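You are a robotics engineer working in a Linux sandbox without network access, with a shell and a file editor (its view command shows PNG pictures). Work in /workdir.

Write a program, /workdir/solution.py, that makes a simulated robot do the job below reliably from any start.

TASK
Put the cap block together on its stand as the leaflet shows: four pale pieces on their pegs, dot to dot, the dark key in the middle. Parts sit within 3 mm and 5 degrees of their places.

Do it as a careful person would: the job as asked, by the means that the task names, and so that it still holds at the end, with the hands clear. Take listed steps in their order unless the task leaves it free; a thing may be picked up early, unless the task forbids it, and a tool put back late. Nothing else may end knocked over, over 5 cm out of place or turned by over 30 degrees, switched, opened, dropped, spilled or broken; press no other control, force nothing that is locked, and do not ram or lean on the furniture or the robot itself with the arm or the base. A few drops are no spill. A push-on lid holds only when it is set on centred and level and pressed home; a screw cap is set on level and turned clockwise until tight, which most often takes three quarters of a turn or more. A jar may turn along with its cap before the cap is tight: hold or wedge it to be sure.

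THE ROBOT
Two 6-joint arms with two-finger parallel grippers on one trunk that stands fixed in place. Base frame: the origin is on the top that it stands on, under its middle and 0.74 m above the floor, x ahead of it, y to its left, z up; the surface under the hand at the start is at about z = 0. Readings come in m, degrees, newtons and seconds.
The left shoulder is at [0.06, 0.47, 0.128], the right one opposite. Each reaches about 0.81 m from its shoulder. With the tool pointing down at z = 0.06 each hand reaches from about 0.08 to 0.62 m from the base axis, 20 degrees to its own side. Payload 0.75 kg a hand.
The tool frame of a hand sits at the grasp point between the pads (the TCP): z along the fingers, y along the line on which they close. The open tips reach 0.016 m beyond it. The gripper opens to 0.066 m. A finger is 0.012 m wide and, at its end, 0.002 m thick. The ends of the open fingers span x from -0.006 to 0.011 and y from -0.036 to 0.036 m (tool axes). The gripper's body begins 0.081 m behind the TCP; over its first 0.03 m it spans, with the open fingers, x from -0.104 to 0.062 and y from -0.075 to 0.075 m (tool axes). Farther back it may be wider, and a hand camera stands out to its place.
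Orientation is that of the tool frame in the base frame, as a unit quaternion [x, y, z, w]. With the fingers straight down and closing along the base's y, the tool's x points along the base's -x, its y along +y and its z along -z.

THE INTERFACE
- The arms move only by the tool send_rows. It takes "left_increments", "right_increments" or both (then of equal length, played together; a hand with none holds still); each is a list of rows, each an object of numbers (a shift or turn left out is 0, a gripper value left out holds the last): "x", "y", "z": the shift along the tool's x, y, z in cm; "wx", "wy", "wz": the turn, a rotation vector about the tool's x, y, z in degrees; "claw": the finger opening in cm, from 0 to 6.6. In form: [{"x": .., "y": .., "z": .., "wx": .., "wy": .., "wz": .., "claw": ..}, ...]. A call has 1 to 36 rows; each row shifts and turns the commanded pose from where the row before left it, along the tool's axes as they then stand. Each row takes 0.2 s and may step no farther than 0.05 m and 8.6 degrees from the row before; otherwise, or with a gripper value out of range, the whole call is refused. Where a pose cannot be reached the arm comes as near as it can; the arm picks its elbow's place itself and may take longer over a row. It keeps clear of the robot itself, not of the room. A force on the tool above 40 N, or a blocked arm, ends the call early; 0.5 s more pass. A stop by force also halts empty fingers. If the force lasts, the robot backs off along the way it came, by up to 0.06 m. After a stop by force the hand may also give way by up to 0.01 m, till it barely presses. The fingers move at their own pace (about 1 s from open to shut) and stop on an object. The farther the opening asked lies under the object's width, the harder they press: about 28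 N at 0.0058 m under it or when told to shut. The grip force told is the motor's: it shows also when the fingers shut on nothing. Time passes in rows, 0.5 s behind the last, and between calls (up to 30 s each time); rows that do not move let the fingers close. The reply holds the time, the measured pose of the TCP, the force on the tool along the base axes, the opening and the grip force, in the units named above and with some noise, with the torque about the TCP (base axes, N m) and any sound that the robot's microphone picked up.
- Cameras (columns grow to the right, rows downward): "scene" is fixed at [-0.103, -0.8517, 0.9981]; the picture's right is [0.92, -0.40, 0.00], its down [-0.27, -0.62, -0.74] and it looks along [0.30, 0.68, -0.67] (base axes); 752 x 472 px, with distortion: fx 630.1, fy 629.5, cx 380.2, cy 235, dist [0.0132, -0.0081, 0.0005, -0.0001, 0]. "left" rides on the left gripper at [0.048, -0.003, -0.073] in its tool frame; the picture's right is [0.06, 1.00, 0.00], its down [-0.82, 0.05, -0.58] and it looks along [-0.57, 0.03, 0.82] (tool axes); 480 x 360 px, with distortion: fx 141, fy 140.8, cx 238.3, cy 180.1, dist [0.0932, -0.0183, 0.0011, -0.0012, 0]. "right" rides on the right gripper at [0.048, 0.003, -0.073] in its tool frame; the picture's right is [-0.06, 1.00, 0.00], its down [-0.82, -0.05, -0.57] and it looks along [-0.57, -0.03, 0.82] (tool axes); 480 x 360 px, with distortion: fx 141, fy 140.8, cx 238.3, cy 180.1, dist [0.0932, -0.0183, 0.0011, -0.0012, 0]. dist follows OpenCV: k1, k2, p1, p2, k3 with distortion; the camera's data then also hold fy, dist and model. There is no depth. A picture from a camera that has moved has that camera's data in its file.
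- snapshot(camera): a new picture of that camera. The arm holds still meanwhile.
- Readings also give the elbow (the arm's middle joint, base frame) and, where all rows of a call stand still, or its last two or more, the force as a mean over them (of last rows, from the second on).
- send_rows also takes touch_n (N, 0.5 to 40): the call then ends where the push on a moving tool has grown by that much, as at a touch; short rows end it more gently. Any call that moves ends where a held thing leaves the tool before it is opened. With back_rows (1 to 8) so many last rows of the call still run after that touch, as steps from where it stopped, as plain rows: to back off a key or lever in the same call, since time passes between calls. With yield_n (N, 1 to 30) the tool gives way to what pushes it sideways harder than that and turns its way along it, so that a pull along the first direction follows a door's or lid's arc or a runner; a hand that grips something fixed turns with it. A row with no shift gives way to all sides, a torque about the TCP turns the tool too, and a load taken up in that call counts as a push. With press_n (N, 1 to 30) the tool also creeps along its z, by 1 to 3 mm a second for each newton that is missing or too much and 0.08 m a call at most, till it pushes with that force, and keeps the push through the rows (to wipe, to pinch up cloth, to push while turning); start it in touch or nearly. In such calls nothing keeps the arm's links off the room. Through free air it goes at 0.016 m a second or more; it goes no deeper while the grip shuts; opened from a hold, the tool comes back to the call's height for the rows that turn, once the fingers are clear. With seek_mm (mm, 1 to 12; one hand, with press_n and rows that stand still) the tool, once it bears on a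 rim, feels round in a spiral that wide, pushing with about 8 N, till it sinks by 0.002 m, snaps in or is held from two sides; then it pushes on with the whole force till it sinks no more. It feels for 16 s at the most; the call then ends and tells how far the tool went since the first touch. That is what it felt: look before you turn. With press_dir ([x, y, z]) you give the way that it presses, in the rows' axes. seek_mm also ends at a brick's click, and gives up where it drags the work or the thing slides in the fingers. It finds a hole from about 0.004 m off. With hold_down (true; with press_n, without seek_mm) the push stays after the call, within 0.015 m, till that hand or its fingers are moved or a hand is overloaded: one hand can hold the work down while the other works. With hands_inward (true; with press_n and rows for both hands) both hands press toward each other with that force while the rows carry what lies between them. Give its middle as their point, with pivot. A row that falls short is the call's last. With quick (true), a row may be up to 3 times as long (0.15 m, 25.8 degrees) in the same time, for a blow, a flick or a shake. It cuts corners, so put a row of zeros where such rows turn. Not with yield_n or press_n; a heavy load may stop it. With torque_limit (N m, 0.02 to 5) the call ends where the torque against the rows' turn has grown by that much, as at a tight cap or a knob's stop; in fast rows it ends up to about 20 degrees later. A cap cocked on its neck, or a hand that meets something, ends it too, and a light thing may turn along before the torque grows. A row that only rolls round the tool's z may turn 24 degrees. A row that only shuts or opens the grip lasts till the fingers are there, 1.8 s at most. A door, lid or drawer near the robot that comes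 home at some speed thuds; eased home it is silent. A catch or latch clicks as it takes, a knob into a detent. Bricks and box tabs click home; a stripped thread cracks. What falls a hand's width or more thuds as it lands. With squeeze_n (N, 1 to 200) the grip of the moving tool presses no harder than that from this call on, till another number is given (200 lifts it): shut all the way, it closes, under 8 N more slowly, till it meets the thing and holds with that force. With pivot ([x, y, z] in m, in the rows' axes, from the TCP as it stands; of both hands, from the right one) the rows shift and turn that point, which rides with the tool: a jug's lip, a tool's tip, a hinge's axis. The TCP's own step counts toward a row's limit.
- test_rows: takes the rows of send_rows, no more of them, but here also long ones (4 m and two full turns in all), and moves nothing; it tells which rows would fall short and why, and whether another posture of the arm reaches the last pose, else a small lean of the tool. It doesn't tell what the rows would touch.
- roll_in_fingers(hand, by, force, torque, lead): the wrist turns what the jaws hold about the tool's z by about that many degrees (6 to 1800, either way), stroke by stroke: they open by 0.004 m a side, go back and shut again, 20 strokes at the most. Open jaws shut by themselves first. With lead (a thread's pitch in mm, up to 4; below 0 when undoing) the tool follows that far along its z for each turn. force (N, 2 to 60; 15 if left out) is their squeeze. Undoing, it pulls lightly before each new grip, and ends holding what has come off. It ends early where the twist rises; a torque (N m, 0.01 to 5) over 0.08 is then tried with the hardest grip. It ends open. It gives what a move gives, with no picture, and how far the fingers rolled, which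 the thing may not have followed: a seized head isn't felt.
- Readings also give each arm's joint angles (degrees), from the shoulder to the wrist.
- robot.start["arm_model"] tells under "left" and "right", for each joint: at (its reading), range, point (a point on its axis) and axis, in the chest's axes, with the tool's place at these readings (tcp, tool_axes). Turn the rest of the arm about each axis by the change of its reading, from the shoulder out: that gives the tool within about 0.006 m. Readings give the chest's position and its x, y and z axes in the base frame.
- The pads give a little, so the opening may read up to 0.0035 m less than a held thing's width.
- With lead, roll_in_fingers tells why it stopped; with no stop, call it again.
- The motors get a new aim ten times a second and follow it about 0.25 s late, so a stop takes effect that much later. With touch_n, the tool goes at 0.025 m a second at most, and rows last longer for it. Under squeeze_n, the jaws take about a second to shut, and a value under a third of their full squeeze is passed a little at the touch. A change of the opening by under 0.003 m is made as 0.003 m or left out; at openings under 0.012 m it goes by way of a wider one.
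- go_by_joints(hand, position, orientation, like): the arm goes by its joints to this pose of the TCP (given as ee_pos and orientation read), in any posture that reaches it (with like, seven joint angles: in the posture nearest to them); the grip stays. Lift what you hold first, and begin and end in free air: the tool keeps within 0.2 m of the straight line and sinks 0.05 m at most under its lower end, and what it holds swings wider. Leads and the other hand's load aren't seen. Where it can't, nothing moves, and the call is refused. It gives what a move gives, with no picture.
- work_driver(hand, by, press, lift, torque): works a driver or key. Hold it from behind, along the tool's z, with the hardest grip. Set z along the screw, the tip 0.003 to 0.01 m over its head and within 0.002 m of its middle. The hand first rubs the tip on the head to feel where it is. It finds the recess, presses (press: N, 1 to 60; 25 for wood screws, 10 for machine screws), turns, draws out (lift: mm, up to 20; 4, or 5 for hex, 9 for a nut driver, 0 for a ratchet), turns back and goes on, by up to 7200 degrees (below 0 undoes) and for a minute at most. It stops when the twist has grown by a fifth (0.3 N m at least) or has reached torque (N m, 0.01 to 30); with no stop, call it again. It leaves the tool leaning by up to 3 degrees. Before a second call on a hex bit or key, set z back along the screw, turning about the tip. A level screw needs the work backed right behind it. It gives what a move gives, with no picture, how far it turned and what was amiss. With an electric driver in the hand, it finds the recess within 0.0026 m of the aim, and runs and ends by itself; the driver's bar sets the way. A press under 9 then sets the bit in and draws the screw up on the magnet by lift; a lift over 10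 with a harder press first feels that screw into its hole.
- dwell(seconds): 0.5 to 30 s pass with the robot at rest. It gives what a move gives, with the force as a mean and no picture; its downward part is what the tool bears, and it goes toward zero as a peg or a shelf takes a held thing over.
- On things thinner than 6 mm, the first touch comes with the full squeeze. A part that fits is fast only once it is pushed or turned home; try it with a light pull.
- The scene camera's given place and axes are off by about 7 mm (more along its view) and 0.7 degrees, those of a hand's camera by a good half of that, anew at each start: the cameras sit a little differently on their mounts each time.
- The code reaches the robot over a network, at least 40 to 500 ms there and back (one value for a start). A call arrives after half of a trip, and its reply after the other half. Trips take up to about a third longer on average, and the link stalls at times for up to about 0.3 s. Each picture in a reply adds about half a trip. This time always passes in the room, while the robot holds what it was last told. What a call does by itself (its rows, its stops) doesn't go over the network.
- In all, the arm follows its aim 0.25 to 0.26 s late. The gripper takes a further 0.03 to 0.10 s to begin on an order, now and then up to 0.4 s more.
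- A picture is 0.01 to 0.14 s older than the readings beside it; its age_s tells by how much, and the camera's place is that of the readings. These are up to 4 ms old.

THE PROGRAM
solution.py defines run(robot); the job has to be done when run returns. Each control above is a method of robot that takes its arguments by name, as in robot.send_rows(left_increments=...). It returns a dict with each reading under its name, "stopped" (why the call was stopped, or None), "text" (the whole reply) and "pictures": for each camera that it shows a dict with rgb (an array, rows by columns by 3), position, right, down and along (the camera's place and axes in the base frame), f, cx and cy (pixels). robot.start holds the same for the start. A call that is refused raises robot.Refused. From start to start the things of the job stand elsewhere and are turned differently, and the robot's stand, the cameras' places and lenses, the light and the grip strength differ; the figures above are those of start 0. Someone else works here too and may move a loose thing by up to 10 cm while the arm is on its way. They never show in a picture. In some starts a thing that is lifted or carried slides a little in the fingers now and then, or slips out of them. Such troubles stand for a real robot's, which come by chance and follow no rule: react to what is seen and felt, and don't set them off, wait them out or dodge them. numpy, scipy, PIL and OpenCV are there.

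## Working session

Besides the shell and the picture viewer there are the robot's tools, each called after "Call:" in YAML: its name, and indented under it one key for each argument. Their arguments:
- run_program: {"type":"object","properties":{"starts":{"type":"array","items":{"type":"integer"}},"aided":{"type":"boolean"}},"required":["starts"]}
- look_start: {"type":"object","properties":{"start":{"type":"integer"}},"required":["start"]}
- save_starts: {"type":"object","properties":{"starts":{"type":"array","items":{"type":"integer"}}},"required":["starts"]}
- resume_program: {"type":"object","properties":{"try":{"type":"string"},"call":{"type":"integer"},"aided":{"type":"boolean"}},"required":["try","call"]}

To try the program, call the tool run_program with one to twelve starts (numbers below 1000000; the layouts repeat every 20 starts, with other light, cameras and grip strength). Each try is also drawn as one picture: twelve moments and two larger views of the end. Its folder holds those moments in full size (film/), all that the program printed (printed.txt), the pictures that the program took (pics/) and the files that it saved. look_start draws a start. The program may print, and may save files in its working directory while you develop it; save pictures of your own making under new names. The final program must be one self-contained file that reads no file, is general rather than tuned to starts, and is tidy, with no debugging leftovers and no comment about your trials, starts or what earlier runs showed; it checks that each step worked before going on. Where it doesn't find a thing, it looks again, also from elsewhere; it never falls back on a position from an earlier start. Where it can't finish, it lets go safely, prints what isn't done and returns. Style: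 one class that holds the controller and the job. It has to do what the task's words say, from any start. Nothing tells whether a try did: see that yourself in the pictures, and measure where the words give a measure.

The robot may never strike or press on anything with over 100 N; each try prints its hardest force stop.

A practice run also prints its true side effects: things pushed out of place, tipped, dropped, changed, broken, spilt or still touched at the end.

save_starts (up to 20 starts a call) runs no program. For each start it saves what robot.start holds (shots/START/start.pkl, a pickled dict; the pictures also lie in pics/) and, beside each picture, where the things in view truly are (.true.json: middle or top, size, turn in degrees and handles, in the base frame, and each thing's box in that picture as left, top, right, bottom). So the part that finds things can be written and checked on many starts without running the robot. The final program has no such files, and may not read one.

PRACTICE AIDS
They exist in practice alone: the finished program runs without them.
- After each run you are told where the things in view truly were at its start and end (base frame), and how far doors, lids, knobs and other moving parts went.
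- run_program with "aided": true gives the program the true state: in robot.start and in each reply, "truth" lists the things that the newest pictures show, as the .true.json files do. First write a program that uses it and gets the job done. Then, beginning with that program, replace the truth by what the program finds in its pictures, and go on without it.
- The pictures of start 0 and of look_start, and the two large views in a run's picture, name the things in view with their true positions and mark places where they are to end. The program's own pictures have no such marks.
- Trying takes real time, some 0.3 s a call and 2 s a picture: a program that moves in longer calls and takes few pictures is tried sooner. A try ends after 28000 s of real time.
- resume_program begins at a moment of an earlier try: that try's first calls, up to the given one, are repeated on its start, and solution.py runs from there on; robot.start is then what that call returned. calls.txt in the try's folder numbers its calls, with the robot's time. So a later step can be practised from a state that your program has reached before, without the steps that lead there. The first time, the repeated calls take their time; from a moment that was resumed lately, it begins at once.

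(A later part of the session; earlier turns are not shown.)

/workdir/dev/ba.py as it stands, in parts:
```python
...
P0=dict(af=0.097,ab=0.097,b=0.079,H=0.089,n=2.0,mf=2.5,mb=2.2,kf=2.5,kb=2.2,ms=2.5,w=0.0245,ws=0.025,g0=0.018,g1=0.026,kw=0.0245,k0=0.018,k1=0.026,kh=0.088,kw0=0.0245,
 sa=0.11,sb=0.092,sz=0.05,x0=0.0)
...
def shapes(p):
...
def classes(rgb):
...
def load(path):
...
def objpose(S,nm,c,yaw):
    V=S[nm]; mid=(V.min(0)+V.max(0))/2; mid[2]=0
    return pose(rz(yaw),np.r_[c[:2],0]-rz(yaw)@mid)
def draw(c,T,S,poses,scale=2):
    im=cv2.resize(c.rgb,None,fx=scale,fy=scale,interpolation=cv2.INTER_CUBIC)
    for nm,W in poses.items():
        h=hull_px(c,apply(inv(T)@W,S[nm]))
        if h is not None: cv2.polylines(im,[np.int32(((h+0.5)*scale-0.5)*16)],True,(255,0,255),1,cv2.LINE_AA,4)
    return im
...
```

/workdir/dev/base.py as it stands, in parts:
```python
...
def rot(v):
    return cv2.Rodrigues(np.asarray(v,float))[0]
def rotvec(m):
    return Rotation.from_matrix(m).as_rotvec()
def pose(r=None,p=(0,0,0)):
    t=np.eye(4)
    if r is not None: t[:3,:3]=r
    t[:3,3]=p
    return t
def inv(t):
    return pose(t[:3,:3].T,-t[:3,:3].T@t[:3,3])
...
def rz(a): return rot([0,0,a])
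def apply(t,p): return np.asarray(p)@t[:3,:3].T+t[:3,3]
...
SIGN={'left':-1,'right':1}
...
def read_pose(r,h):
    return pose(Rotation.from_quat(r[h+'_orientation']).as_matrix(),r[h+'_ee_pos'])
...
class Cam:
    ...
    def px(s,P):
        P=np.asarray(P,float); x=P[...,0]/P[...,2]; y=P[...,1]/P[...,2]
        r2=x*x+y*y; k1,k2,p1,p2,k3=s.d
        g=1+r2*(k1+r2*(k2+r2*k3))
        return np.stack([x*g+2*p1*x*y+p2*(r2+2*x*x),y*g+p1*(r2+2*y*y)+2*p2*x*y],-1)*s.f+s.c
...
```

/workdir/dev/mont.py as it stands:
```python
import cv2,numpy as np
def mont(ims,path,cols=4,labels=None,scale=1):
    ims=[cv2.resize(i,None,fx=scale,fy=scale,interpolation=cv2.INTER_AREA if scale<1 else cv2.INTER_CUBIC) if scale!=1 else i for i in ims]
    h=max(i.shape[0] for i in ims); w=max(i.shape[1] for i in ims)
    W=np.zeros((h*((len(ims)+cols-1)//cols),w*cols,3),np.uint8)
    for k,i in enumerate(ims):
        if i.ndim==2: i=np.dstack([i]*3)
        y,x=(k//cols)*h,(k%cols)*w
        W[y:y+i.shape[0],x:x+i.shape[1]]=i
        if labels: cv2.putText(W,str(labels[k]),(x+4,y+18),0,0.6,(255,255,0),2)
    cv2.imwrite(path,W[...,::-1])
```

View /workdir/v/a.png

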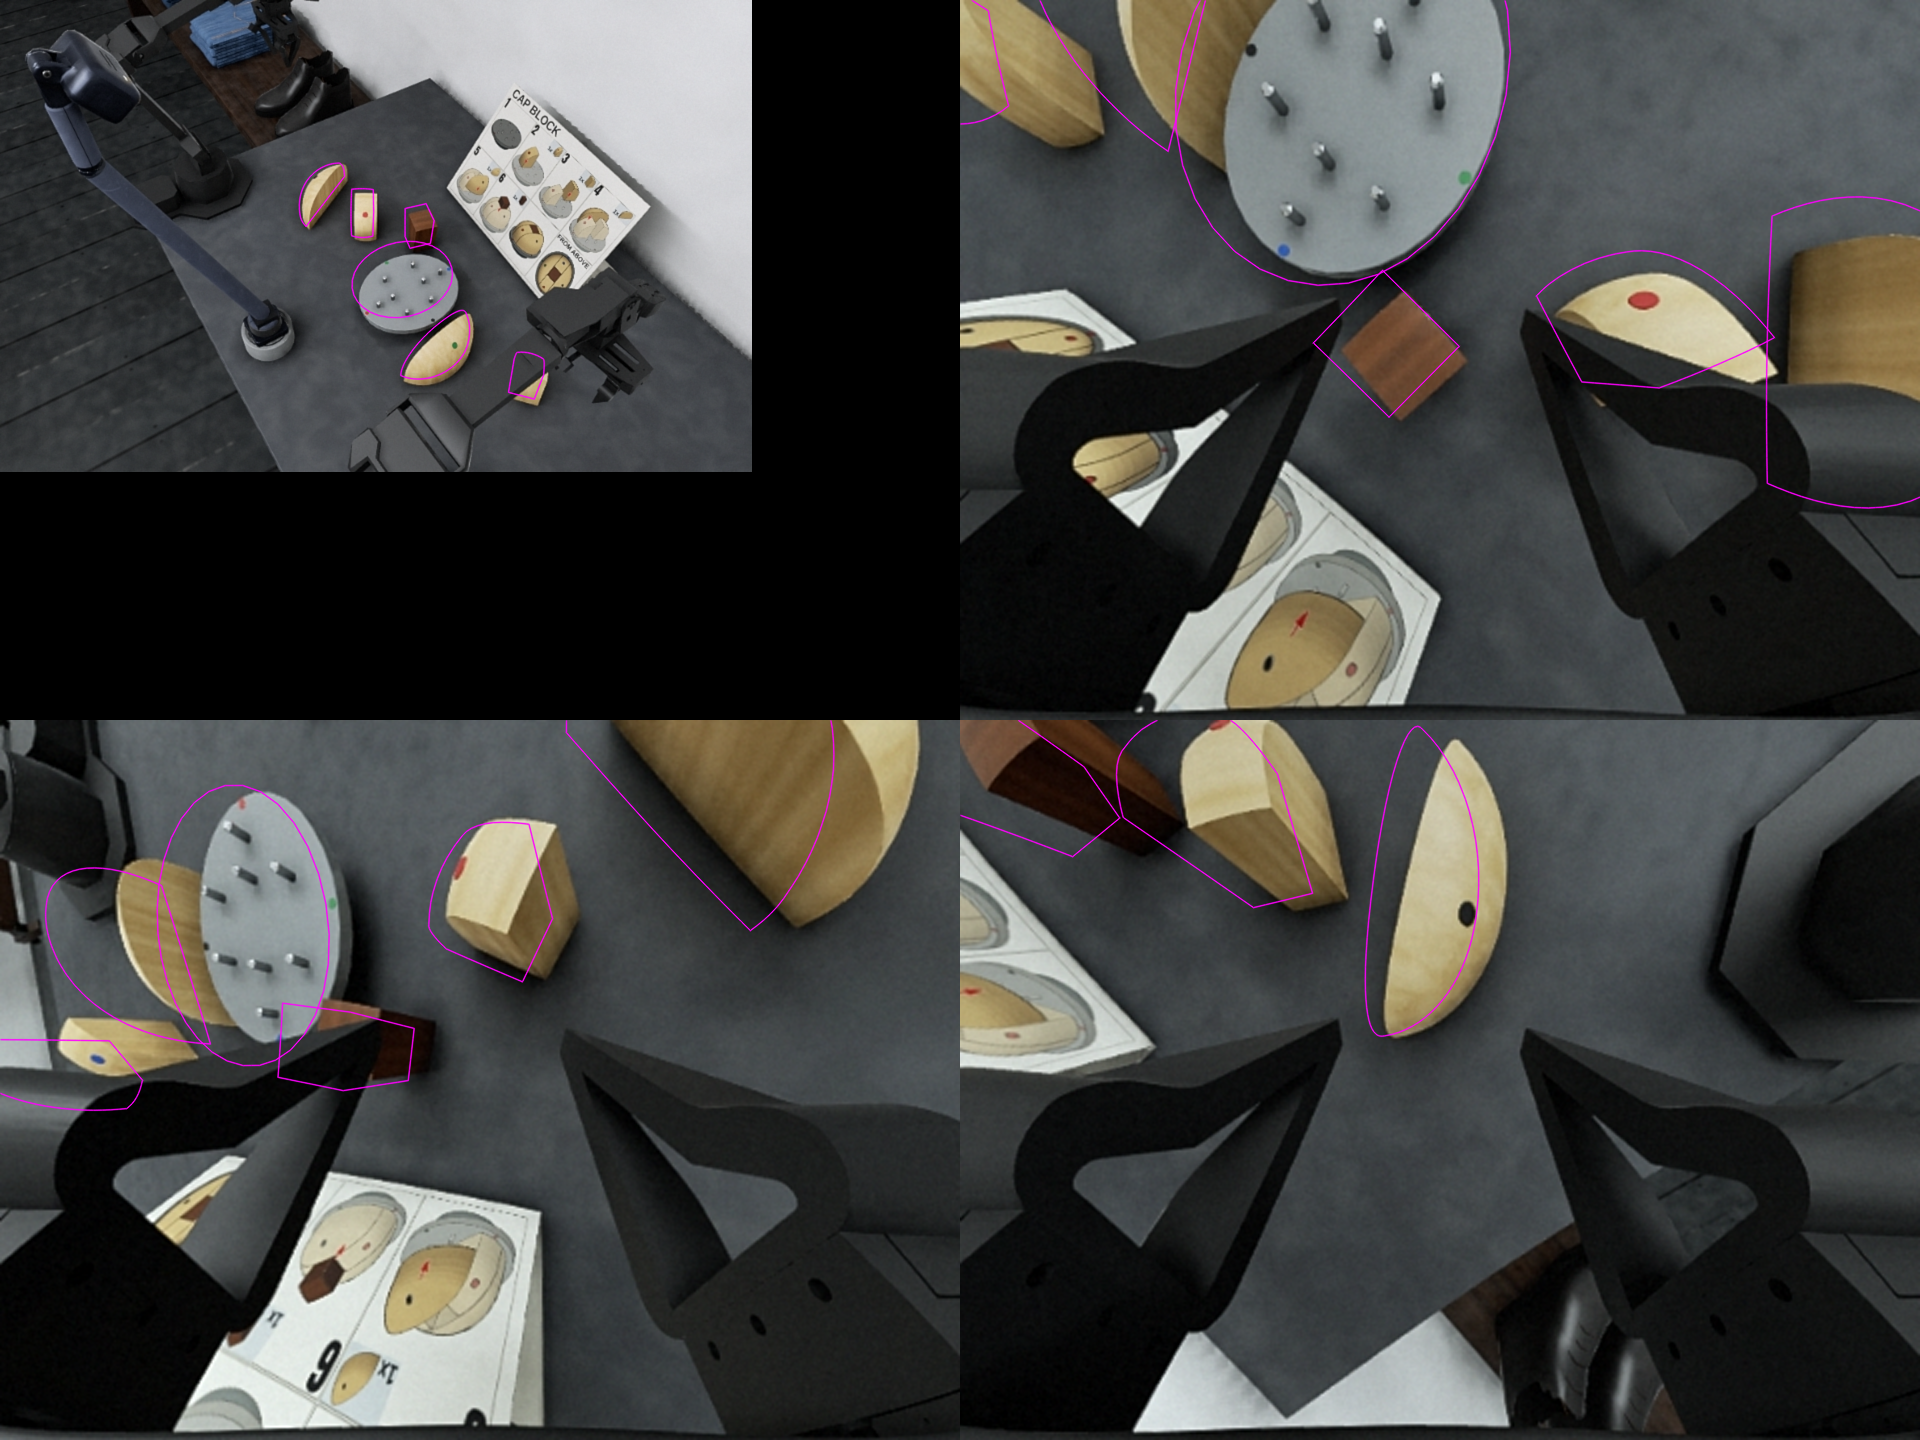

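```bash
cd /workdir/dev; cat > ba2.py <<'E'
from ba import *
import sys
def contour(c,Vc,step=3):
    ok=Vc[:,2]>0.01
    if not ok.all(): return None
    n=Vc[:,:2]/Vc[:,2:]; idx=cv2.convexHull(n.astype(np.float32),returnPoints=False)[:,0]
    a=n[idx]; b=np.roll(a,-1,0); ln=np.linalg.norm(b-a,axis=1); cum=np.r_[0,np.cumsum(ln)]
    s=np.arange(0,cum[-1],step/c.f[0])[:1500]; k=np.searchsorted(cum,s,'right')-1; t=(s-cum[k])/ln[k]
    u=a[k]+(b-a)[k]*t[:,None]; d=(b-a)[k]/ln[k,None]; nr=np.c_[d[:,1],-d[:,0]]
    if ((u-n.mean(0))*nr).sum()<0: nr=-nr
    ia,ib=idx[k],np.roll(idx,-1)[k]; za,zb=Vc[ia,2],Vc[ib,2]; w=t/zb/((1-t)/za+t/zb)
    keep=np.linalg.norm(u,axis=1)<(2.0 if c.f[0]<200 else 1.2)
    return u[keep],nr[keep],ia[keep],ib[keep],w[keep]
def planes(V):
    return np.unique(np.round(ConvexHull(V).equations,5),axis=0)
def hidden(P,eye,eq,grow=0.002):
    d=P-eye; a=eq[:,:3]@eye+eq[:,3]-grow; b=d@eq[:,:3].T
    with np.errstate(all='ignore'): t=-a/b
    t0=np.where(b<0,t,-np.inf).max(1); t1=np.where(b>0,t,np.inf).min(1)
    return (t0<t1)&(t0<1)&(t1>0)
def samp(im,uv):
    return cv2.remap(im,uv[...,0].astype(np.float32),uv[...,1].astype(np.float32),cv2.INTER_LINEAR,borderMode=cv2.BORDER_REPLICATE)
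def prep(e,fm):
    c=Cam(e['pic']); pale,dark,f=classes(c.rgb)
    g=f.mean(2); warm=np.abs(f[...,0]-f[...,2])/(f[...,0]+f[...,2])
    tab=np.median(g[:150][(warm<0.1)[:150]]) if c.f[0]<200 else 70
    c.mask={'pale':pale.astype(np.float32),'key':dark.astype(np.float32),'stand':((g>100)&(warm<0.09)).astype(np.float32)}
    c.fm=fm.astype(np.float32) if fm is not None else np.zeros(c.rgb.shape[:2],np.float32)
    c.img=c.rgb.astype(np.float32)
    return c
def measure(c,T,nm,S,EQ,poses,R):
    M=inv(T)@poses[nm]; Vc=apply(M,S[nm]); o=contour(c,Vc)
    if o is None or len(o[0])<5: return None
    u,nr,ia,ib,w=o
    one=np.ones((len(u),1)); p=c.px(np.c_[u,one]); tg=c.px(np.c_[u+1e-4*np.c_[-nr[:,1],nr[:,0]],one])-p
    tg/=np.linalg.norm(tg,axis=1,keepdims=True); pn=np.c_[tg[:,1],-tg[:,0]]
    sc=((c.px(np.c_[u+1e-4*nr,one])-p)*pn).sum(1)/1e-4
    H,W=c.rgb.shape[:2]
    ok=(p[:,0]>5)&(p[:,0]<W-6)&(p[:,1]>5)&(p[:,1]<H-6)
    Pw=apply(poses[nm],S[nm][ia]*(1-w[:,None])+S[nm][ib]*w[:,None])
    for k in poses:
        if k!=nm:
            I=inv(poses[k]); ok&=~hidden(apply(I,Pw),apply(I,T[:3,3]),EQ[k])
    cls='key' if nm=='key' else 'stand' if nm=='stand' else 'pale'
    ts=np.arange(-R-3,R+3.01,0.5); L=p[:,None]+pn[:,None]*ts[None,:,None]
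    m=samp(c.mask[cls],L); fm=samp(c.fm,L)
    cs=np.c_[np.zeros(len(m)),np.cumsum(m,1)]; j=np.arange(6,len(ts)-6)
    sco=(cs[:,j]-cs[:,j-6]-(cs[:,j+7]-cs[:,j+1]))/6
    best=np.argmax(sco-0.25*np.abs(ts[j])/R,1); r=np.arange(len(m))
    ok&=sco[r,best]>0.5; t=ts[j][best]
    ok&=samp(c.fm,(p+pn*t[:,None])[:,None])[:,0]<0.1
    if R<=4:
        tt=np.arange(-3.5,3.51,0.25)
        for it in range(2):
            L=(p+pn*t[:,None])[:,None]+pn[:,None]*tt[None,:,None]; col=samp(c.img,L)
            ci=col[:,2:7].mean(1); co=col[:,-7:-2].mean(1); dv=ci-co
            g=-((col[:,2:]-col[:,:-2])*dv[:,None]).sum(2); g[:,:3]=0; g[:,-3:]=0
            g=np.maximum(g-0.3*g.max(1,keepdims=True),0)
            t=t+(g*tt[1:-1]).sum(1)/(g.sum(1)+1e-9)
        ok&=np.linalg.norm(dv,axis=1)>30
    if ok.sum()<3: return None
    return dict(nm=nm,n=nr[ok],d=((u*nr).sum(1)+t/sc)[ok],sc=sc[ok],ia=ia[ok],ib=ib[ok],w=w[ok],px=(p+pn*t[:,None])[ok])
def resid(ob,M,V):
    P=apply(M,V[ob['ia']]*(1-ob['w'][:,None])+V[ob['ib']]*ob['w'][:,None])
    return ((P[:,:2]*ob['n']).sum(1)/P[:,2]-ob['d'])*ob['sc']
def dT(x): return pose(rot(x[:3]),x[3:])
def fitcam(c,T,T0,S,EQ,poses,Rs,names=None):
    for R in Rs:
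        obs=[o for o in(measure(c,T,nm,S,EQ,poses,R) for nm in (names or poses)) if o]
        if not obs: return T,[]
        def f(x):
            Tn=T@dT(x); I=inv(Tn); D=inv(T0)@Tn
            return np.concatenate([resid(o,I@poses[o['nm']],S[o['nm']]) for o in obs]+[rotvec(D[:3,:3])/0.08*R/3,D[:3,3]/0.01*R/3])
        T=T@dT(least_squares(f,np.zeros(6),loss='cauchy',f_scale=max(R/4,0.5),x_scale=[1,1,1,.2,.2,.2],max_nfev=15).x)
    return T,obs
def eqs(S):
    return {k:planes(V if k!='stand' else np.r_[V,V-[0,0,0.012]]) for k,V in S.items()}
def fingermasks(L):
    fm={}
    for h in SIGN:
        A=np.array([e['pic']['rgb'].mean(2) for e in L if e.get('h')==h])
        m=(np.percentile(A,85,axis=0)<85); m[:140]=0
        m=cv2.morphologyEx(m.astype(np.uint8),cv2.MORPH_OPEN,np.ones((3,3)))
        fm[h]=cv2.dilate(m,np.ones((7,7)))
    return fm
if __name__=='__main__':
    S=shapes(P0); EQ=eqs(S); out=[]
    for path,st in(('../runs/004_start8/log.pkl',[0.29,-0.088]),('../runs/004_start1/log.pkl',None)):
        L,objs=load(path); fm=fingermasks(L)
        poses={k:objpose(S,k,*v) for k,v in objs.items()}
        c=prep(L[0],None); T,_=fitcam(c,c.T,c.T,S,EQ,poses,[10,6,4,3])
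        print('scene',np.degrees(rotvec((inv(c.T)@T)[:3,:3])),T[:3,3]-c.T[:3,3])
        if st is None: st=[0.33,0.0]
        poses['stand']=pose(None,st+[0.05]); Ts=T
        for R in [25,15,10,6,4,3]:
            o=measure(c,T,'stand',S,EQ,poses,R)
            x=least_squares(lambda x:resid(o,inv(T)@poses['stand']@pose(None,[x[0],x[1],0]),S['stand']),[0,0],loss='cauchy',f_scale=R/3).x
            poses['stand']=poses['stand']@pose(None,[x[0],x[1],0])
        print(poses['stand'][:3,3])
        ims=[draw(c,T,S,poses,1)]; Ts=[T]
        for i,e in enumerate(L[1:],1):
            c=prep(e,fm[e['h']]); T,obs=fitcam(c,c.T,c.T,S,EQ,poses,[30,30,20,15,10,6,4,3]); Ts.append(T)
            r=np.concatenate([resid(o,inv(T)@poses[o['nm']],S[o['nm']]) for o in obs])
            Tt=read_pose(e['r'],e['h']); D=inv(Tt)@T@inv(c.T)@Tt
            print(i,e['h'],len(r),np.median(np.abs(r)).round(2),np.degrees(rotvec(D[:3,:3])).round(1),(Tt[:3,:3]@D[:3,3]*1000).round(1))
            if i%6==1: ims.append(draw(c,T,S,poses,1))
        out.append((path,poses,Ts))
    mont(ims,'../v/a.png',3)
    pickle.dump(out,open('ba_init.pkl','wb'))
E
time python3 ba2.py
```

```text
scene [ 0.2423 -0.3111 -0.3723] [ 0.0041  0.0054 -0.0027]
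[ 0.2822 -0.081   0.05  ]
1 left 284 0.49 [ 5.2  2.  -0.6] [-2.7 -2.6 13.2]
2 left 196 0.21 [ 2.1 -5.  -2.1] [ 5.   6.2 16.7]
3 left 209 0.39 [ 3.9 -4.8 -1.4] [-3.9  0.5 15.7]
4 left 187 0.28 [-0.2 -5.3 -3.7] [-5.3  6.9 20.8]
5 left 218 0.43 [-2.8 -4.8 -4.2] [-1.7 13.2 12.1]
6 left 222 0.58 [ 2.4 -1.  -4.9] [-26.4   3.7   4.6]
7 left 227 0.41 [ 3.8 -4.7 -2.7] [-12.2   1.6  13.9]
8 left 235 0.25 [ 3.4  4.9 -1.2] [-18.3  -2.4   5.2]
9 left 258 0.33 [ 5.3  3.9 -0.3] [-10.5  -1.4  10.5]
10 left 276 0.33 [ 5.6 -1.9  0.4] [-1.1  0.1  4.6]
11 left 177 0.46 [ 4.7  5.  -3. ] [-10.    2.2   8.5]
12 left 191 0.36 [ 4.   2.4 -4.7] [-8.8  1.   9.8]
13 left 226 0.42 [ 4.8 -0.1 -4.1] [-22.7   2.8  -5. ]
14 left 190 0.33 [ 4.2 -3.8 -2.1] [-15.9  -3.2   4.3]
15 left 206 0.47 [ 2.4 -5.4 -1.1] [-12.7  -4.3   5.9]
16 left 180 0.53 [ 4.5 -2.   1.1] [-2.1 -5.7  5.5]
17 left 193 0.37 [ 1.7 -6.9  0.3] [-3.5 -2.5  1.5]
18 left 210 0.4 [ 5.1 -0.5 -1.5] [ 0.2 -3.4  6.2]
19 left 193 0.51 [ 3.1  3.5 -3.4] [-13.   -6.3   5.7]
20 left 161 0.57 [ 4.7  2.1 -3.7] [-20.8   0.4  -0. ]
21 left 163 0.34 [ 9.  -1.7 -0.7] [-6.9  0.1 -0.7]
22 left 171 0.52 [ 6.1 -4.6 -0.6] [-13.2  -2.1  -4.1]
23 left 190 0.25 [ 5.  -4.1 -2. ] [-5.6 -5.1  2.8]
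24 left 216 0.4 [ 5.1 -2.5 -1.5] [-2.1  1.3 12.8]
25 left 201 0.42 [ 3.  -4.4 -3. ] [-2.2  3.8 16.1]
26 left 225 0.27 [ 5.1  0.7 -2.4] [-7.7 -2.9 12.1]
27 left 156 0.15 [ 2.3 -3.5 -4.6] [-17.3   7.   13.6]
28 left 221 0.47 [ 0.5 -5.4 -3.3] [-9.8 -3.  12.3]
29 left 249 0.29 [ 4.8  1.6 -3.5] [-19.    2.4   0.3]
30 left 199 0.48 [ 2.8  6.9 -3.1] [-4.  -1.4  1.4]
31 right 223 0.37 [-1.1 -3.2 -2.9] [7.1 6.6 2.1]
32 right 176 0.37 [-3.  -3.1 -3.6] [-2.3 11.8 11.4]
33 right 305 0.26 [ 1.3 -2.9 -4.9] [ 5.8 13.   2.6]
34 right 198 0.55 [ 1.1 -2.8 -6.4] [-2.9 16.6  2.8]
35 right 224 0.22 [ 1.9  0.  -7.5] [-7.9 10.3  2.9]
36 right 203 0.15 [ 2.2  2.  -5.5] [-2.6  8.2  0.4]
37 right 220 0.21 [ 3.7 -1.2 -5.9] [ 1.5  7.8 -0.4]
38 right 178 0.25 [ 0.7  4.3 -4.5] [-9.4  1.6 -3.9]
39 right 192 0.17 [ 2.2  2.7 -3.7] [-3.   7.  -2.8]
40 right 262 0.49 [ 1.7  2.4 -5.6] [-5.4 -2.4 -3.2]
41 right 181 0.34 [ 5.   0.8 -1.9] [-6.  6.  1.]
42 right 184 0.44 [ 4.2 -2.7 -5.7] [-0.1  9.7 -0.7]
43 right 85 0.25 [-1.7 -2.5 -6.1] [11.5  3.5  0.6]
44 right 85 0.35 [-0.5 -0.8 -7.9] [ 4.8  1.9 -6.3]
45 right 69 0.42 [ 0.  -1.2 -7.1] [ -4.7  -0.5 -12.9]
46 right 196 0.32 [ 1.1  3.  -4.2] [-11.   -1.3  -4. ]
47 right 139 0.22 [-0.  -7.2 -2.9] [ -0.1   7.4 -11.6]
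48 right 157 0.23 [-1.7 -7.8 -5. ] [ 1.   7.2 -9.1]
49 right 236 0.62 [-4.4 -7.1 -3.8] [ 0.3  4.1 -9. ]
50 right 252 0.54 [-0.3 -1.5 -6.6] [ 8.7 13.1  6.7]
51 right 235 0.69 [ 0.2  1.  -7.1] [ 0.5  2.4 -3. ]
52 right 234 0.33 [ 2.  -6.4 -4.7] [ 3.1  6.2 -9.9]
53 right 222 0.44 [ 1.2 -6.3 -3.8] [-0.1  5.3 -8.3]
scene [ 0.9268 -0.2929 -0.2464] [-0.008   0.0082 -0.0009]
[0.3318 0.0233 0.05  ]
1 left 221 0.43 [ 1.6  5.2 -0.5] [ 5.5 11.2  2.8]
2 left 188 0.37 [ 1.5 -1.7 -1.9] [ 3.  -4.2 12.3]
3 left 316 0.52 [ 2.4 -0.2 -2.6] [ 7.3 -3.3  5.6]
4 left 237 0.51 [ 2.1  1.2 -4.5] [4.5 1.5 9.1]
5 left 227 0.16 [ 1.7 -0.5 -2.2] [-5.9 -5.2  7.7]
6 left 188 0.28 [ 1.3  1.2 -2.5] [-7.5 -5.7  1. ]
7 left 197 0.21 [ 0.9  5.  -1.3] [9.4 9.7 5.1]
8 left 198 0.25 [-0.1  1.7 -0.2] [-3.2  2.9  4. ]
9 left 212 0.23 [ 2.1  3.1 -1.2] [2.3 5.9 6.2]
10 left 199 0.56 [ 2.8 -1.1  0.5] [ 9.  -4.7  1.3]
11 left 205 0.45 [-0.6 -3.3 -2.1] [ 0.7 -5.1  3.1]
12 left 252 0.39 [ 1.1 -2.4 -2.9] [10.9 -1.2  3.7]
13 left 214 0.43 [ 1.5 -2.5 -1.7] [ 2.1 -5.8 -3.1]
14 left 133 0.44 [ 1.5  2.5 -3.1] [ 7.1  6.7 -2.1]
15 left 222 0.58 [ 1.2  1.8 -2.7] [ 2.2  3.4 -0.6]
16 left 144 0.32 [8.7 2.  0.3] [13.2  8.7 -6.4]
17 left 267 0.32 [-0.8 -2.8 -2.3] [-5.6 -6.7 -4.3]
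18 left 174 0.17 [ 2.1 -3.4 -2.1] [ 6.3 -5.7 -8.3]
19 left 184 0.44 [-2.5 -0.8 -2.8] [0.9 0.5 0.4]
20 left 179 0.31 [-1.4 -1.7 -3.2] [-4.1 -4.3 -0.2]
21 left 254 0.42 [ 2.2 -0.1 -2.3] [-9.9 -2.5 -7.3]
22 left 140 0.36 [ 2.4  2.6 -2.2] [ 0.8  5.2 -1.9]
23 left 151 0.26 [ 4.8 -0.9 -0.9] [  2.8   2.  -14.9]
24 right 170 0.26 [-1.8  0.1  2.2] [-7.3  6.8 10.6]
25 right 249 0.31 [ 0.9 -1.   1.1] [ 1.6 11.3  6. ]
26 right 164 0.19 [-4.8 -0.7  0.4] [-8.7  0.6  5.7]
27 right 280 0.56 [-1.5  0.7  0.5] [6.3 9.2 9.4]
28 right 221 0.35 [ 0.4 -1.1  0. ] [-6.4 10.9 12. ]
29 right 275 0.3 [ 1.6 -0.9  0.8] [0.6 9.9 7.8]
30 right 257 0.59 [ 2.2 -1.8  0.1] [-11.8   3.6   6.3]
31 right 221 0.37 [ 2.1 -2.2  1.6] [1.6 6.4 5.4]
32 right 248 0.3 [0.9 1.3 0.7] [-1.4  4.3 -0.5]
33 right 235 0.33 [1.6 0.6 0.8] [ 0.5  1.9 -1.8]
34 right 254 0.37 [ 1.7 -1.9  0.7] [0.8 4.7 0.8]
35 right 217 0.44 [-2.7 -1.9  0.5] [ 0.6  2.6 -0.6]
36 right 224 0.47 [ 0.8 -2.3 -0. ] [2.3 2.7 0.6]
37 right 217 0.5 [ 0.1 -1.6 -0. ] [ 1.7 -5.4 -3.5]
38 right 251 0.36 [ 2.3 -0.5  0. ] [ 0.1  0.4 -2. ]
39 right 186 0.32 [1.1 1.  0.4] [-1.8 -1.6 -4.5]
40 right 228 0.35 [ 1.6 -0.3  0.4] [1.4 8.4 0.7]
41 right 229 0.45 [-2.3 -2.8  1.5] [-3.8  6.6  1.7]
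42 right 168 0.26 [-1.2 -4.4 -0.4] [-0.8  2.8 -4.8]
43 right 231 0.46 [-2.5 -2.2 -0.2] [-3.1 -6.1 -7. ]
44 right 183 0.4 [ 0.2 -1.5 -0.5] [ 0.7 -0.5 -5.2]
45 right 258 0.45 [1.8 0.2 0.6] [ 3.3  1.7 -1.8]
46 right 207 0.38 [-0.9 -1.1  0.6] [ 3.1 -2.4 -4.4]
47 right 127 0.48 [-3.2 -4.9 -0.5] [-11.9   4.5   1.4]
48 right 68 0.14 [ 1.1 -0.6 -0.3] [0.8 7.  6.9]
49 right 151 0.19 [ 0.9  2.  -0.3] [-4.2  5.7  1.5]
real	0m23.545s
user	0m32.036s
sys	0m0.388s
```

View /workdir/v/a.png

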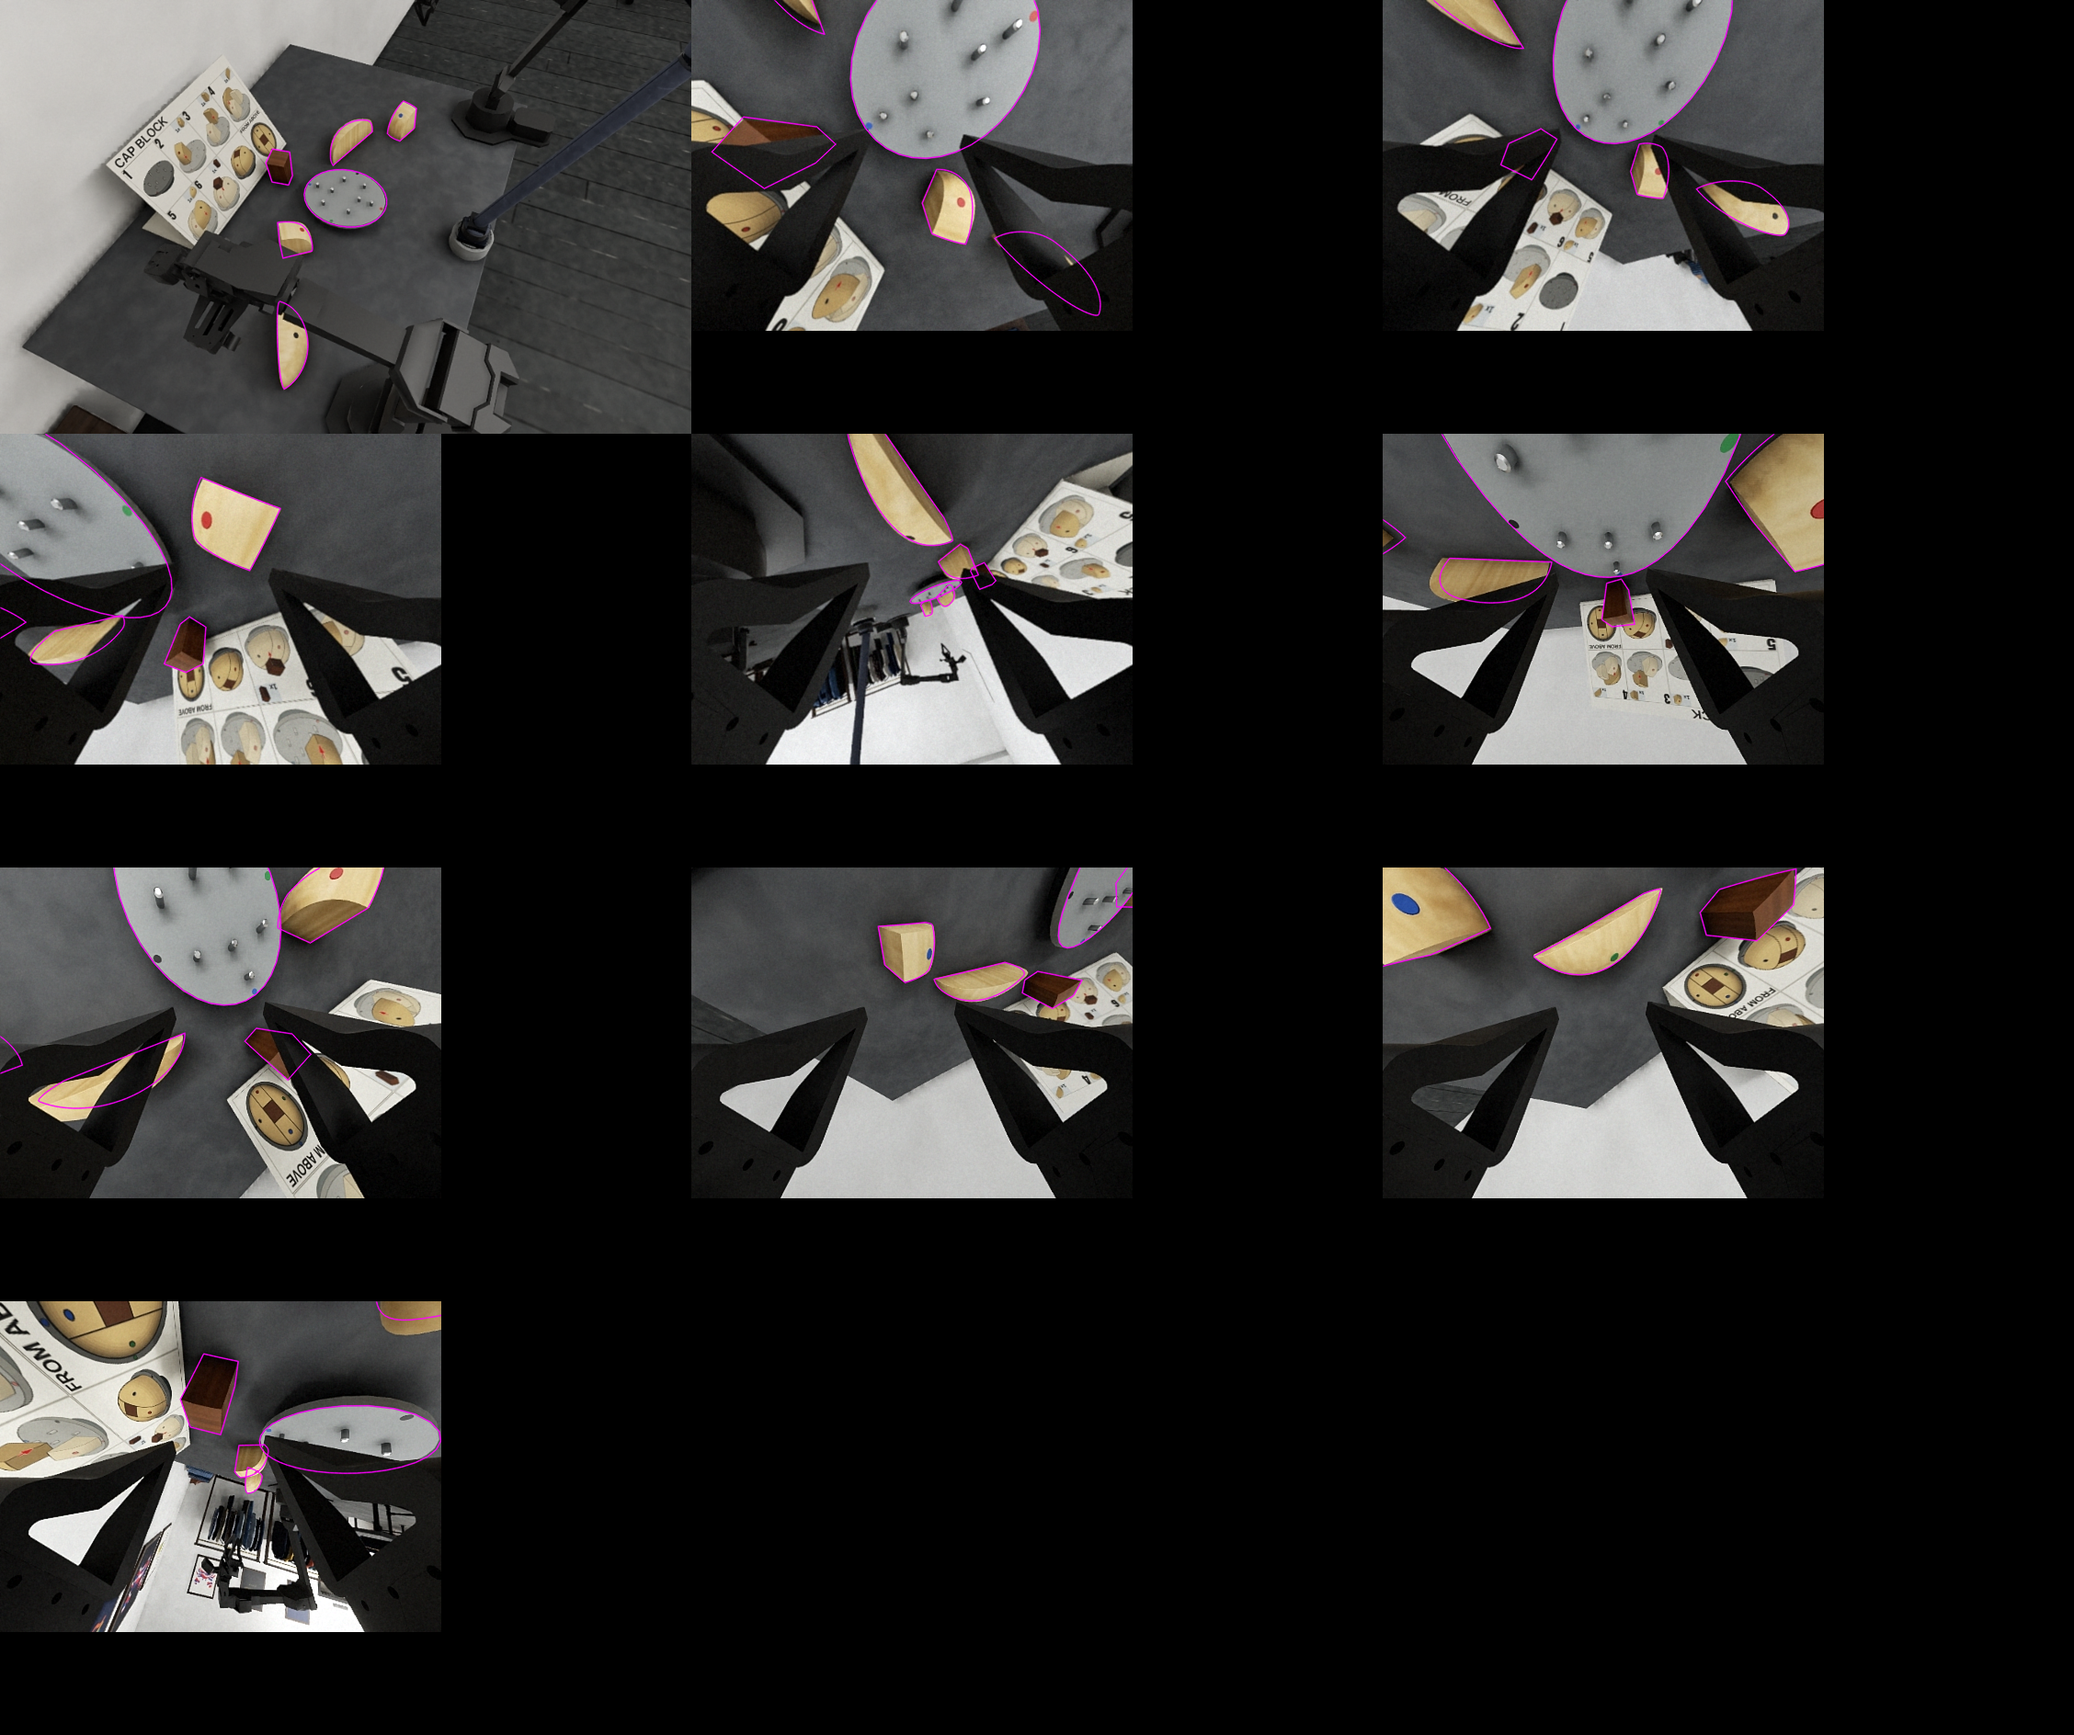

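```bash
cd /workdir/dev; cat > ba3.py <<'E'
from ba2 import *
import os
import scipy.sparse as sp, scipy.sparse.linalg as spl
init=pickle.load(open('ba_init.pkl','rb'))
p=dict(P0); p['ks']=2.5; p['bias']=0.0; p['biass']=0.0; p['biask']=0.0; p['N']=int(os.environ.get('N',32))
if os.path.exists('ba_res.pkl'):
    p2,init=pickle.load(open('ba_res.pkl','rb')); p2.pop('N'); p.update(p2)
free=['af','ab','b','H','n','mf','mb','kf','kb','ms','ks','w','ws','g0','g1','kw','kw0','k0','k1','kh','sa','sb','sz','x0','bias','biass','biask']
views=[];runs=[]
for ri,(path,poses,Ts) in enumerate(init):
    L,objs=load(path); fm=fingermasks(L); runs.append(dict(poses=poses,objs=objs,path=path))
    for e,T in zip(L,Ts): views.append(dict(c=prep(e,fm.get(e.get('h'))),T=T,ri=ri,e=e))
names=['brow','nape','green','black','key','stand']
def res(v,T,S,poses,p):
    I=inv(T); out=[]
    for o in v['obs']:
        W=poses[o['nm']]
        if o['nm']=='stand': W=W.copy(); W[2,3]=p['sz']
        out.append(resid(o,I@W,S[o['nm']])+p[{'stand':'biass','key':'biask'}.get(o['nm'],'bias')])
    return np.concatenate(out)
def mv(W,x): return W@pose(rz(x[2]),[x[0],x[1],0])
def prior(S,run):
    out=[]
    for nm,(c,yaw) in run['objs'].items():
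        V=S[nm]; mid=(V.min(0)+V.max(0))/2; W=run['poses'][nm]
        out+=list((apply(W,mid)-c)[:2]/0.0001)+[rotvec(W[:3,:3]@rz(-yaw))[2]/0.002]
    return np.array(out)
for it in range(int(sys.argv[1])):
    S=shapes(p); EQ=eqs(S)
    for v in views:
        v['obs']=[o for o in(measure(v['c'],v['T'],nm,S,EQ,runs[v['ri']]['poses'],6 if it<int(sys.argv[2]) else 3) for nm in names) if o]
    nf=len(free); n0=nf+18*len(runs); N=n0+6*len(views); Hs=np.zeros((N,N)); g=np.zeros(N)
    Sp=[]
    for k in free:
        q=dict(p); h=1e-5 if abs(p[k])<0.5 else 1e-3; q[k]+=h; Sp.append((q,shapes(q),h))
    allr=[]
    for vi,v in enumerate(views):
        ps=runs[v['ri']]['poses']; r=res(v,v['T'],S,ps,p); J=[]; allr.append(r); v['r']=r
        for q,Sq,h in Sp: J.append((res(v,v['T'],Sq,ps,q)-r)/h)
        for nm in names:
            for d in np.eye(3)*1e-5: J.append((res(v,v['T'],S,{**ps,nm:mv(ps[nm],d)},p)-r)/1e-5)
        for d in np.eye(6)*1e-5: J.append((res(v,v['T']@dT(d),S,ps,p)-r)/1e-5)
        J=np.array(J).T; w=1/(1+(r/(1.0 if it<int(sys.argv[2]) else 0.35))**2)
        ix=np.r_[np.arange(nf),nf+18*v['ri']+np.arange(18),n0+6*vi+np.arange(6)]
        Hs[np.ix_(ix,ix)]+=J.T@(J*w[:,None]); g[ix]+=J.T@(w*r)
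    for ri,run in enumerate(runs):
        r=prior(S,run); J=[(prior(Sq,run)-r)/h for q,Sq,h in Sp]
        for nm in names:
            for d in np.eye(3)*1e-5: J.append((prior(S,{**run,'poses':{**run['poses'],nm:mv(run['poses'][nm],d)}})-r)/1e-5)
        J=np.array(J).T; ix=np.r_[np.arange(nf),nf+18*ri+np.arange(18)]
        Hs[np.ix_(ix,ix)]+=J.T@J; g[ix]+=J.T@r
    x=-np.linalg.solve(Hs+np.diag(np.diag(Hs))*1e-6+np.eye(N)*3,g)
    for i,k in enumerate(free): p[k]+=x[i]
    for ri,run in enumerate(runs):
        for j,nm in enumerate(names): run['poses'][nm]=mv(run['poses'][nm],x[nf+18*ri+3*j:][:3])
        run['poses']['stand'][2,3]=p['sz']
    for vi,v in enumerate(views): v['T']=v['T']@dT(x[n0+6*vi:][:6])
    a=np.concatenate(allr); print(it,len(a),np.median(abs(a)),np.mean(abs(a)>1))
print({k:round(float(v),5) for k,v in p.items()})
S=shapes(p)
for k,V in S.items(): print(k,V.min(0),V.max(0),np.ptp(V,axis=0))
for run in runs: print(prior(S,run).round(1), run['poses']['stand'][:2,3],np.degrees(rotvec(run['poses']['stand'][:3,:3])))
by={}
for v in views:
    k=0
    for o in v['obs']:
        n=len(o['d']); V=S[o['nm']]; P=V[o['ia']]*(1-o['w'][:,None])+V[o['ib']]*o['w'][:,None]
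        z=apply(inv(v['T'])@runs[v['ri']]['poses'][o['nm']],P)[:,2]
        by.setdefault(o['nm'],[]).append(np.c_[P,v['r'][k:k+n],v['r'][k:k+n]/o['sc']*z]); k+=n
by={k:np.concatenate(v) for k,v in by.items()}
for k,v in by.items(): print(k,len(v),np.median(abs(v[:,3])))
pickle.dump(by,open('ba_by.pkl','wb'))
pickle.dump((p,[(r['path'],r['poses'],[v['T'] for v in views if v['ri']==i]) for i,r in enumerate(runs)]),open('ba_res.pkl','wb'))
E
rm -f ba_res.pkl; time python3 ba3.py 16 5
```

```text
0 22997 1.0000000000000007 0.50423968343697
1 23298 0.3891542325848814 0.19156150742553008
2 23326 0.3879128935108088 0.12676841292977792
3 23333 0.4583379748118576 0.10920156002228604
4 23337 0.4812455981257622 0.10455499850023568
5 22430 0.9175887620952549 0.46326348640214
6 22449 0.18973071090359706 0.055013586351285136
7 22449 0.15542340123927495 0.047975410931444605
8 22463 0.14680031000916016 0.04607576904242532
9 22456 0.14348971584870485 0.04631278945493409
10 22443 0.1424187665891053 0.04629505859287974
11 22446 0.14164401055968212 0.04673438474561169
12 22446 0.14104610808371043 0.04646707653924975
13 22442 0.14074954819577426 0.04754478210498173
14 22446 0.1406960565550241 0.04731355252606255
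15 22439 0.13999805821629202 0.047551138642542005
{'af': 0.09577, 'ab': 0.09386, 'b': 0.07681, 'H': 0.08738, 'n': 1.99972, 'mf': 4.03177, 'mb': 3.06208, 'kf': 2.4204, 'kb': 2.73514, 'ms': 3.34842, 'w': 0.02461, 'ws': 0.02317, 'g0': 0.01765, 'g1': 0.02619, 'kw': 0.02456, 'k0': 0.018, 'k1': 0.02626, 'kh': 0.08579, 'kw0': 0.02448, 'sa': 0.10668, 'sb': 0.08966, 'sz': 0.04894, 'x0': -0.00463, 'ks': 2.59781, 'bias': 0.09742, 'biass': 0.08413, 'biask': -0.11275, 'N': 32.0}
brow [-0.0959 -0.0246  0.    ] [-0.0177  0.0246  0.0868] [0.0783 0.0492 0.0868]
nape [ 0.0177 -0.0246  0.    ] [0.0939 0.0246 0.086 ] [0.0762 0.0492 0.086 ]
green [-0.0914  0.0232  0.    ] [0.0895 0.0768 0.0862] [0.1809 0.0536 0.0862]
black [-0.0914 -0.0768  0.    ] [ 0.0895 -0.0232  0.0862] [0.1809 0.0536 0.0862]
key [-0.0263 -0.0246  0.    ] [0.0263 0.0246 0.0858] [0.0525 0.0491 0.0858]
stand [-0.1067 -0.0897  0.    ] [0.1067 0.0897 0.    ] [0.2134 0.1793 0.    ]
[ 2.6  1.5  1.6 -0.   0.7 -0.8  0.3 -1.4 -0.2 -0.3  0.1  1.7 -2.5 -0.9 -0.1] [ 0.2846 -0.0801] [ 0.      0.     -0.0184]
[-0.1  0.2 -0.9  1.5 -0.4 -0.9 -2.1  0.8 -2.1 -0.5 -0.3 -2.6  1.2 -0.4  0.3] [0.3348 0.0203] [ 0.      0.     -0.0962]
brow 3517 0.15246483723785823
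nape 2538 0.1433684226962607
green 3839 0.15859052406280294
black 2699 0.1630568683604357
key 3426 0.22293898656725808
stand 6420 0.09676330078511414
real	0m39.119s
user	0m57.911s
sys	0m0.951s
```

```bash
cd /workdir/dev; python3 -c "import matplotlib; print(matplotlib.__version__)"; cat > pl.py <<'E'
import pickle,numpy as np,cv2
from mont import mont
by=pickle.load(open('ba_by.pkl','rb'))
def sc(P,r,rng,k=4000):
    im=np.full((400,900,3),90,np.uint8)
    for (a,b),e in zip(P,r):
        t=np.clip(e/0.001,-1,1); col=(255,int(255*(1-t)),int(255*(1-t))) if t>0 else (int(255*(1+t)),int(255*(1+t)),255)
        cv2.circle(im,(int(450+a*k),int(380-b*k)),2,col,-1)
    return im
A=np.r_[by['brow'],by['nape'],by['key']]; G=np.r_[by['green'],by['black']*[1,-1,1,1,1]]; St=by['stand']
mont([sc(A[:,[0,2]],A[:,4],0),sc(A[:,[0,1]]+[0,0.045],A[:,4],0),sc(G[:,[0,2]],G[:,4],0),sc(G[:,[0,1]],G[:,4],0),sc(G[:,[1,2]],G[:,4],0),sc(np.c_[np.arctan2(St[:,1]/0.0897,St[:,0]/0.1067)/30,St[:,4]*30+0.045],St[:,4],0)],'../v/a.png',2)
E
python3 pl.py
```

```text
Traceback (most recent call last):
  File "<string>", line 1, in <module>
    import matplotlib; print(matplotlib.__version__)
    ^^^^^^^^^^^^^^^^^
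ModuleNotFoundError: No module named 'matplotlib'
```

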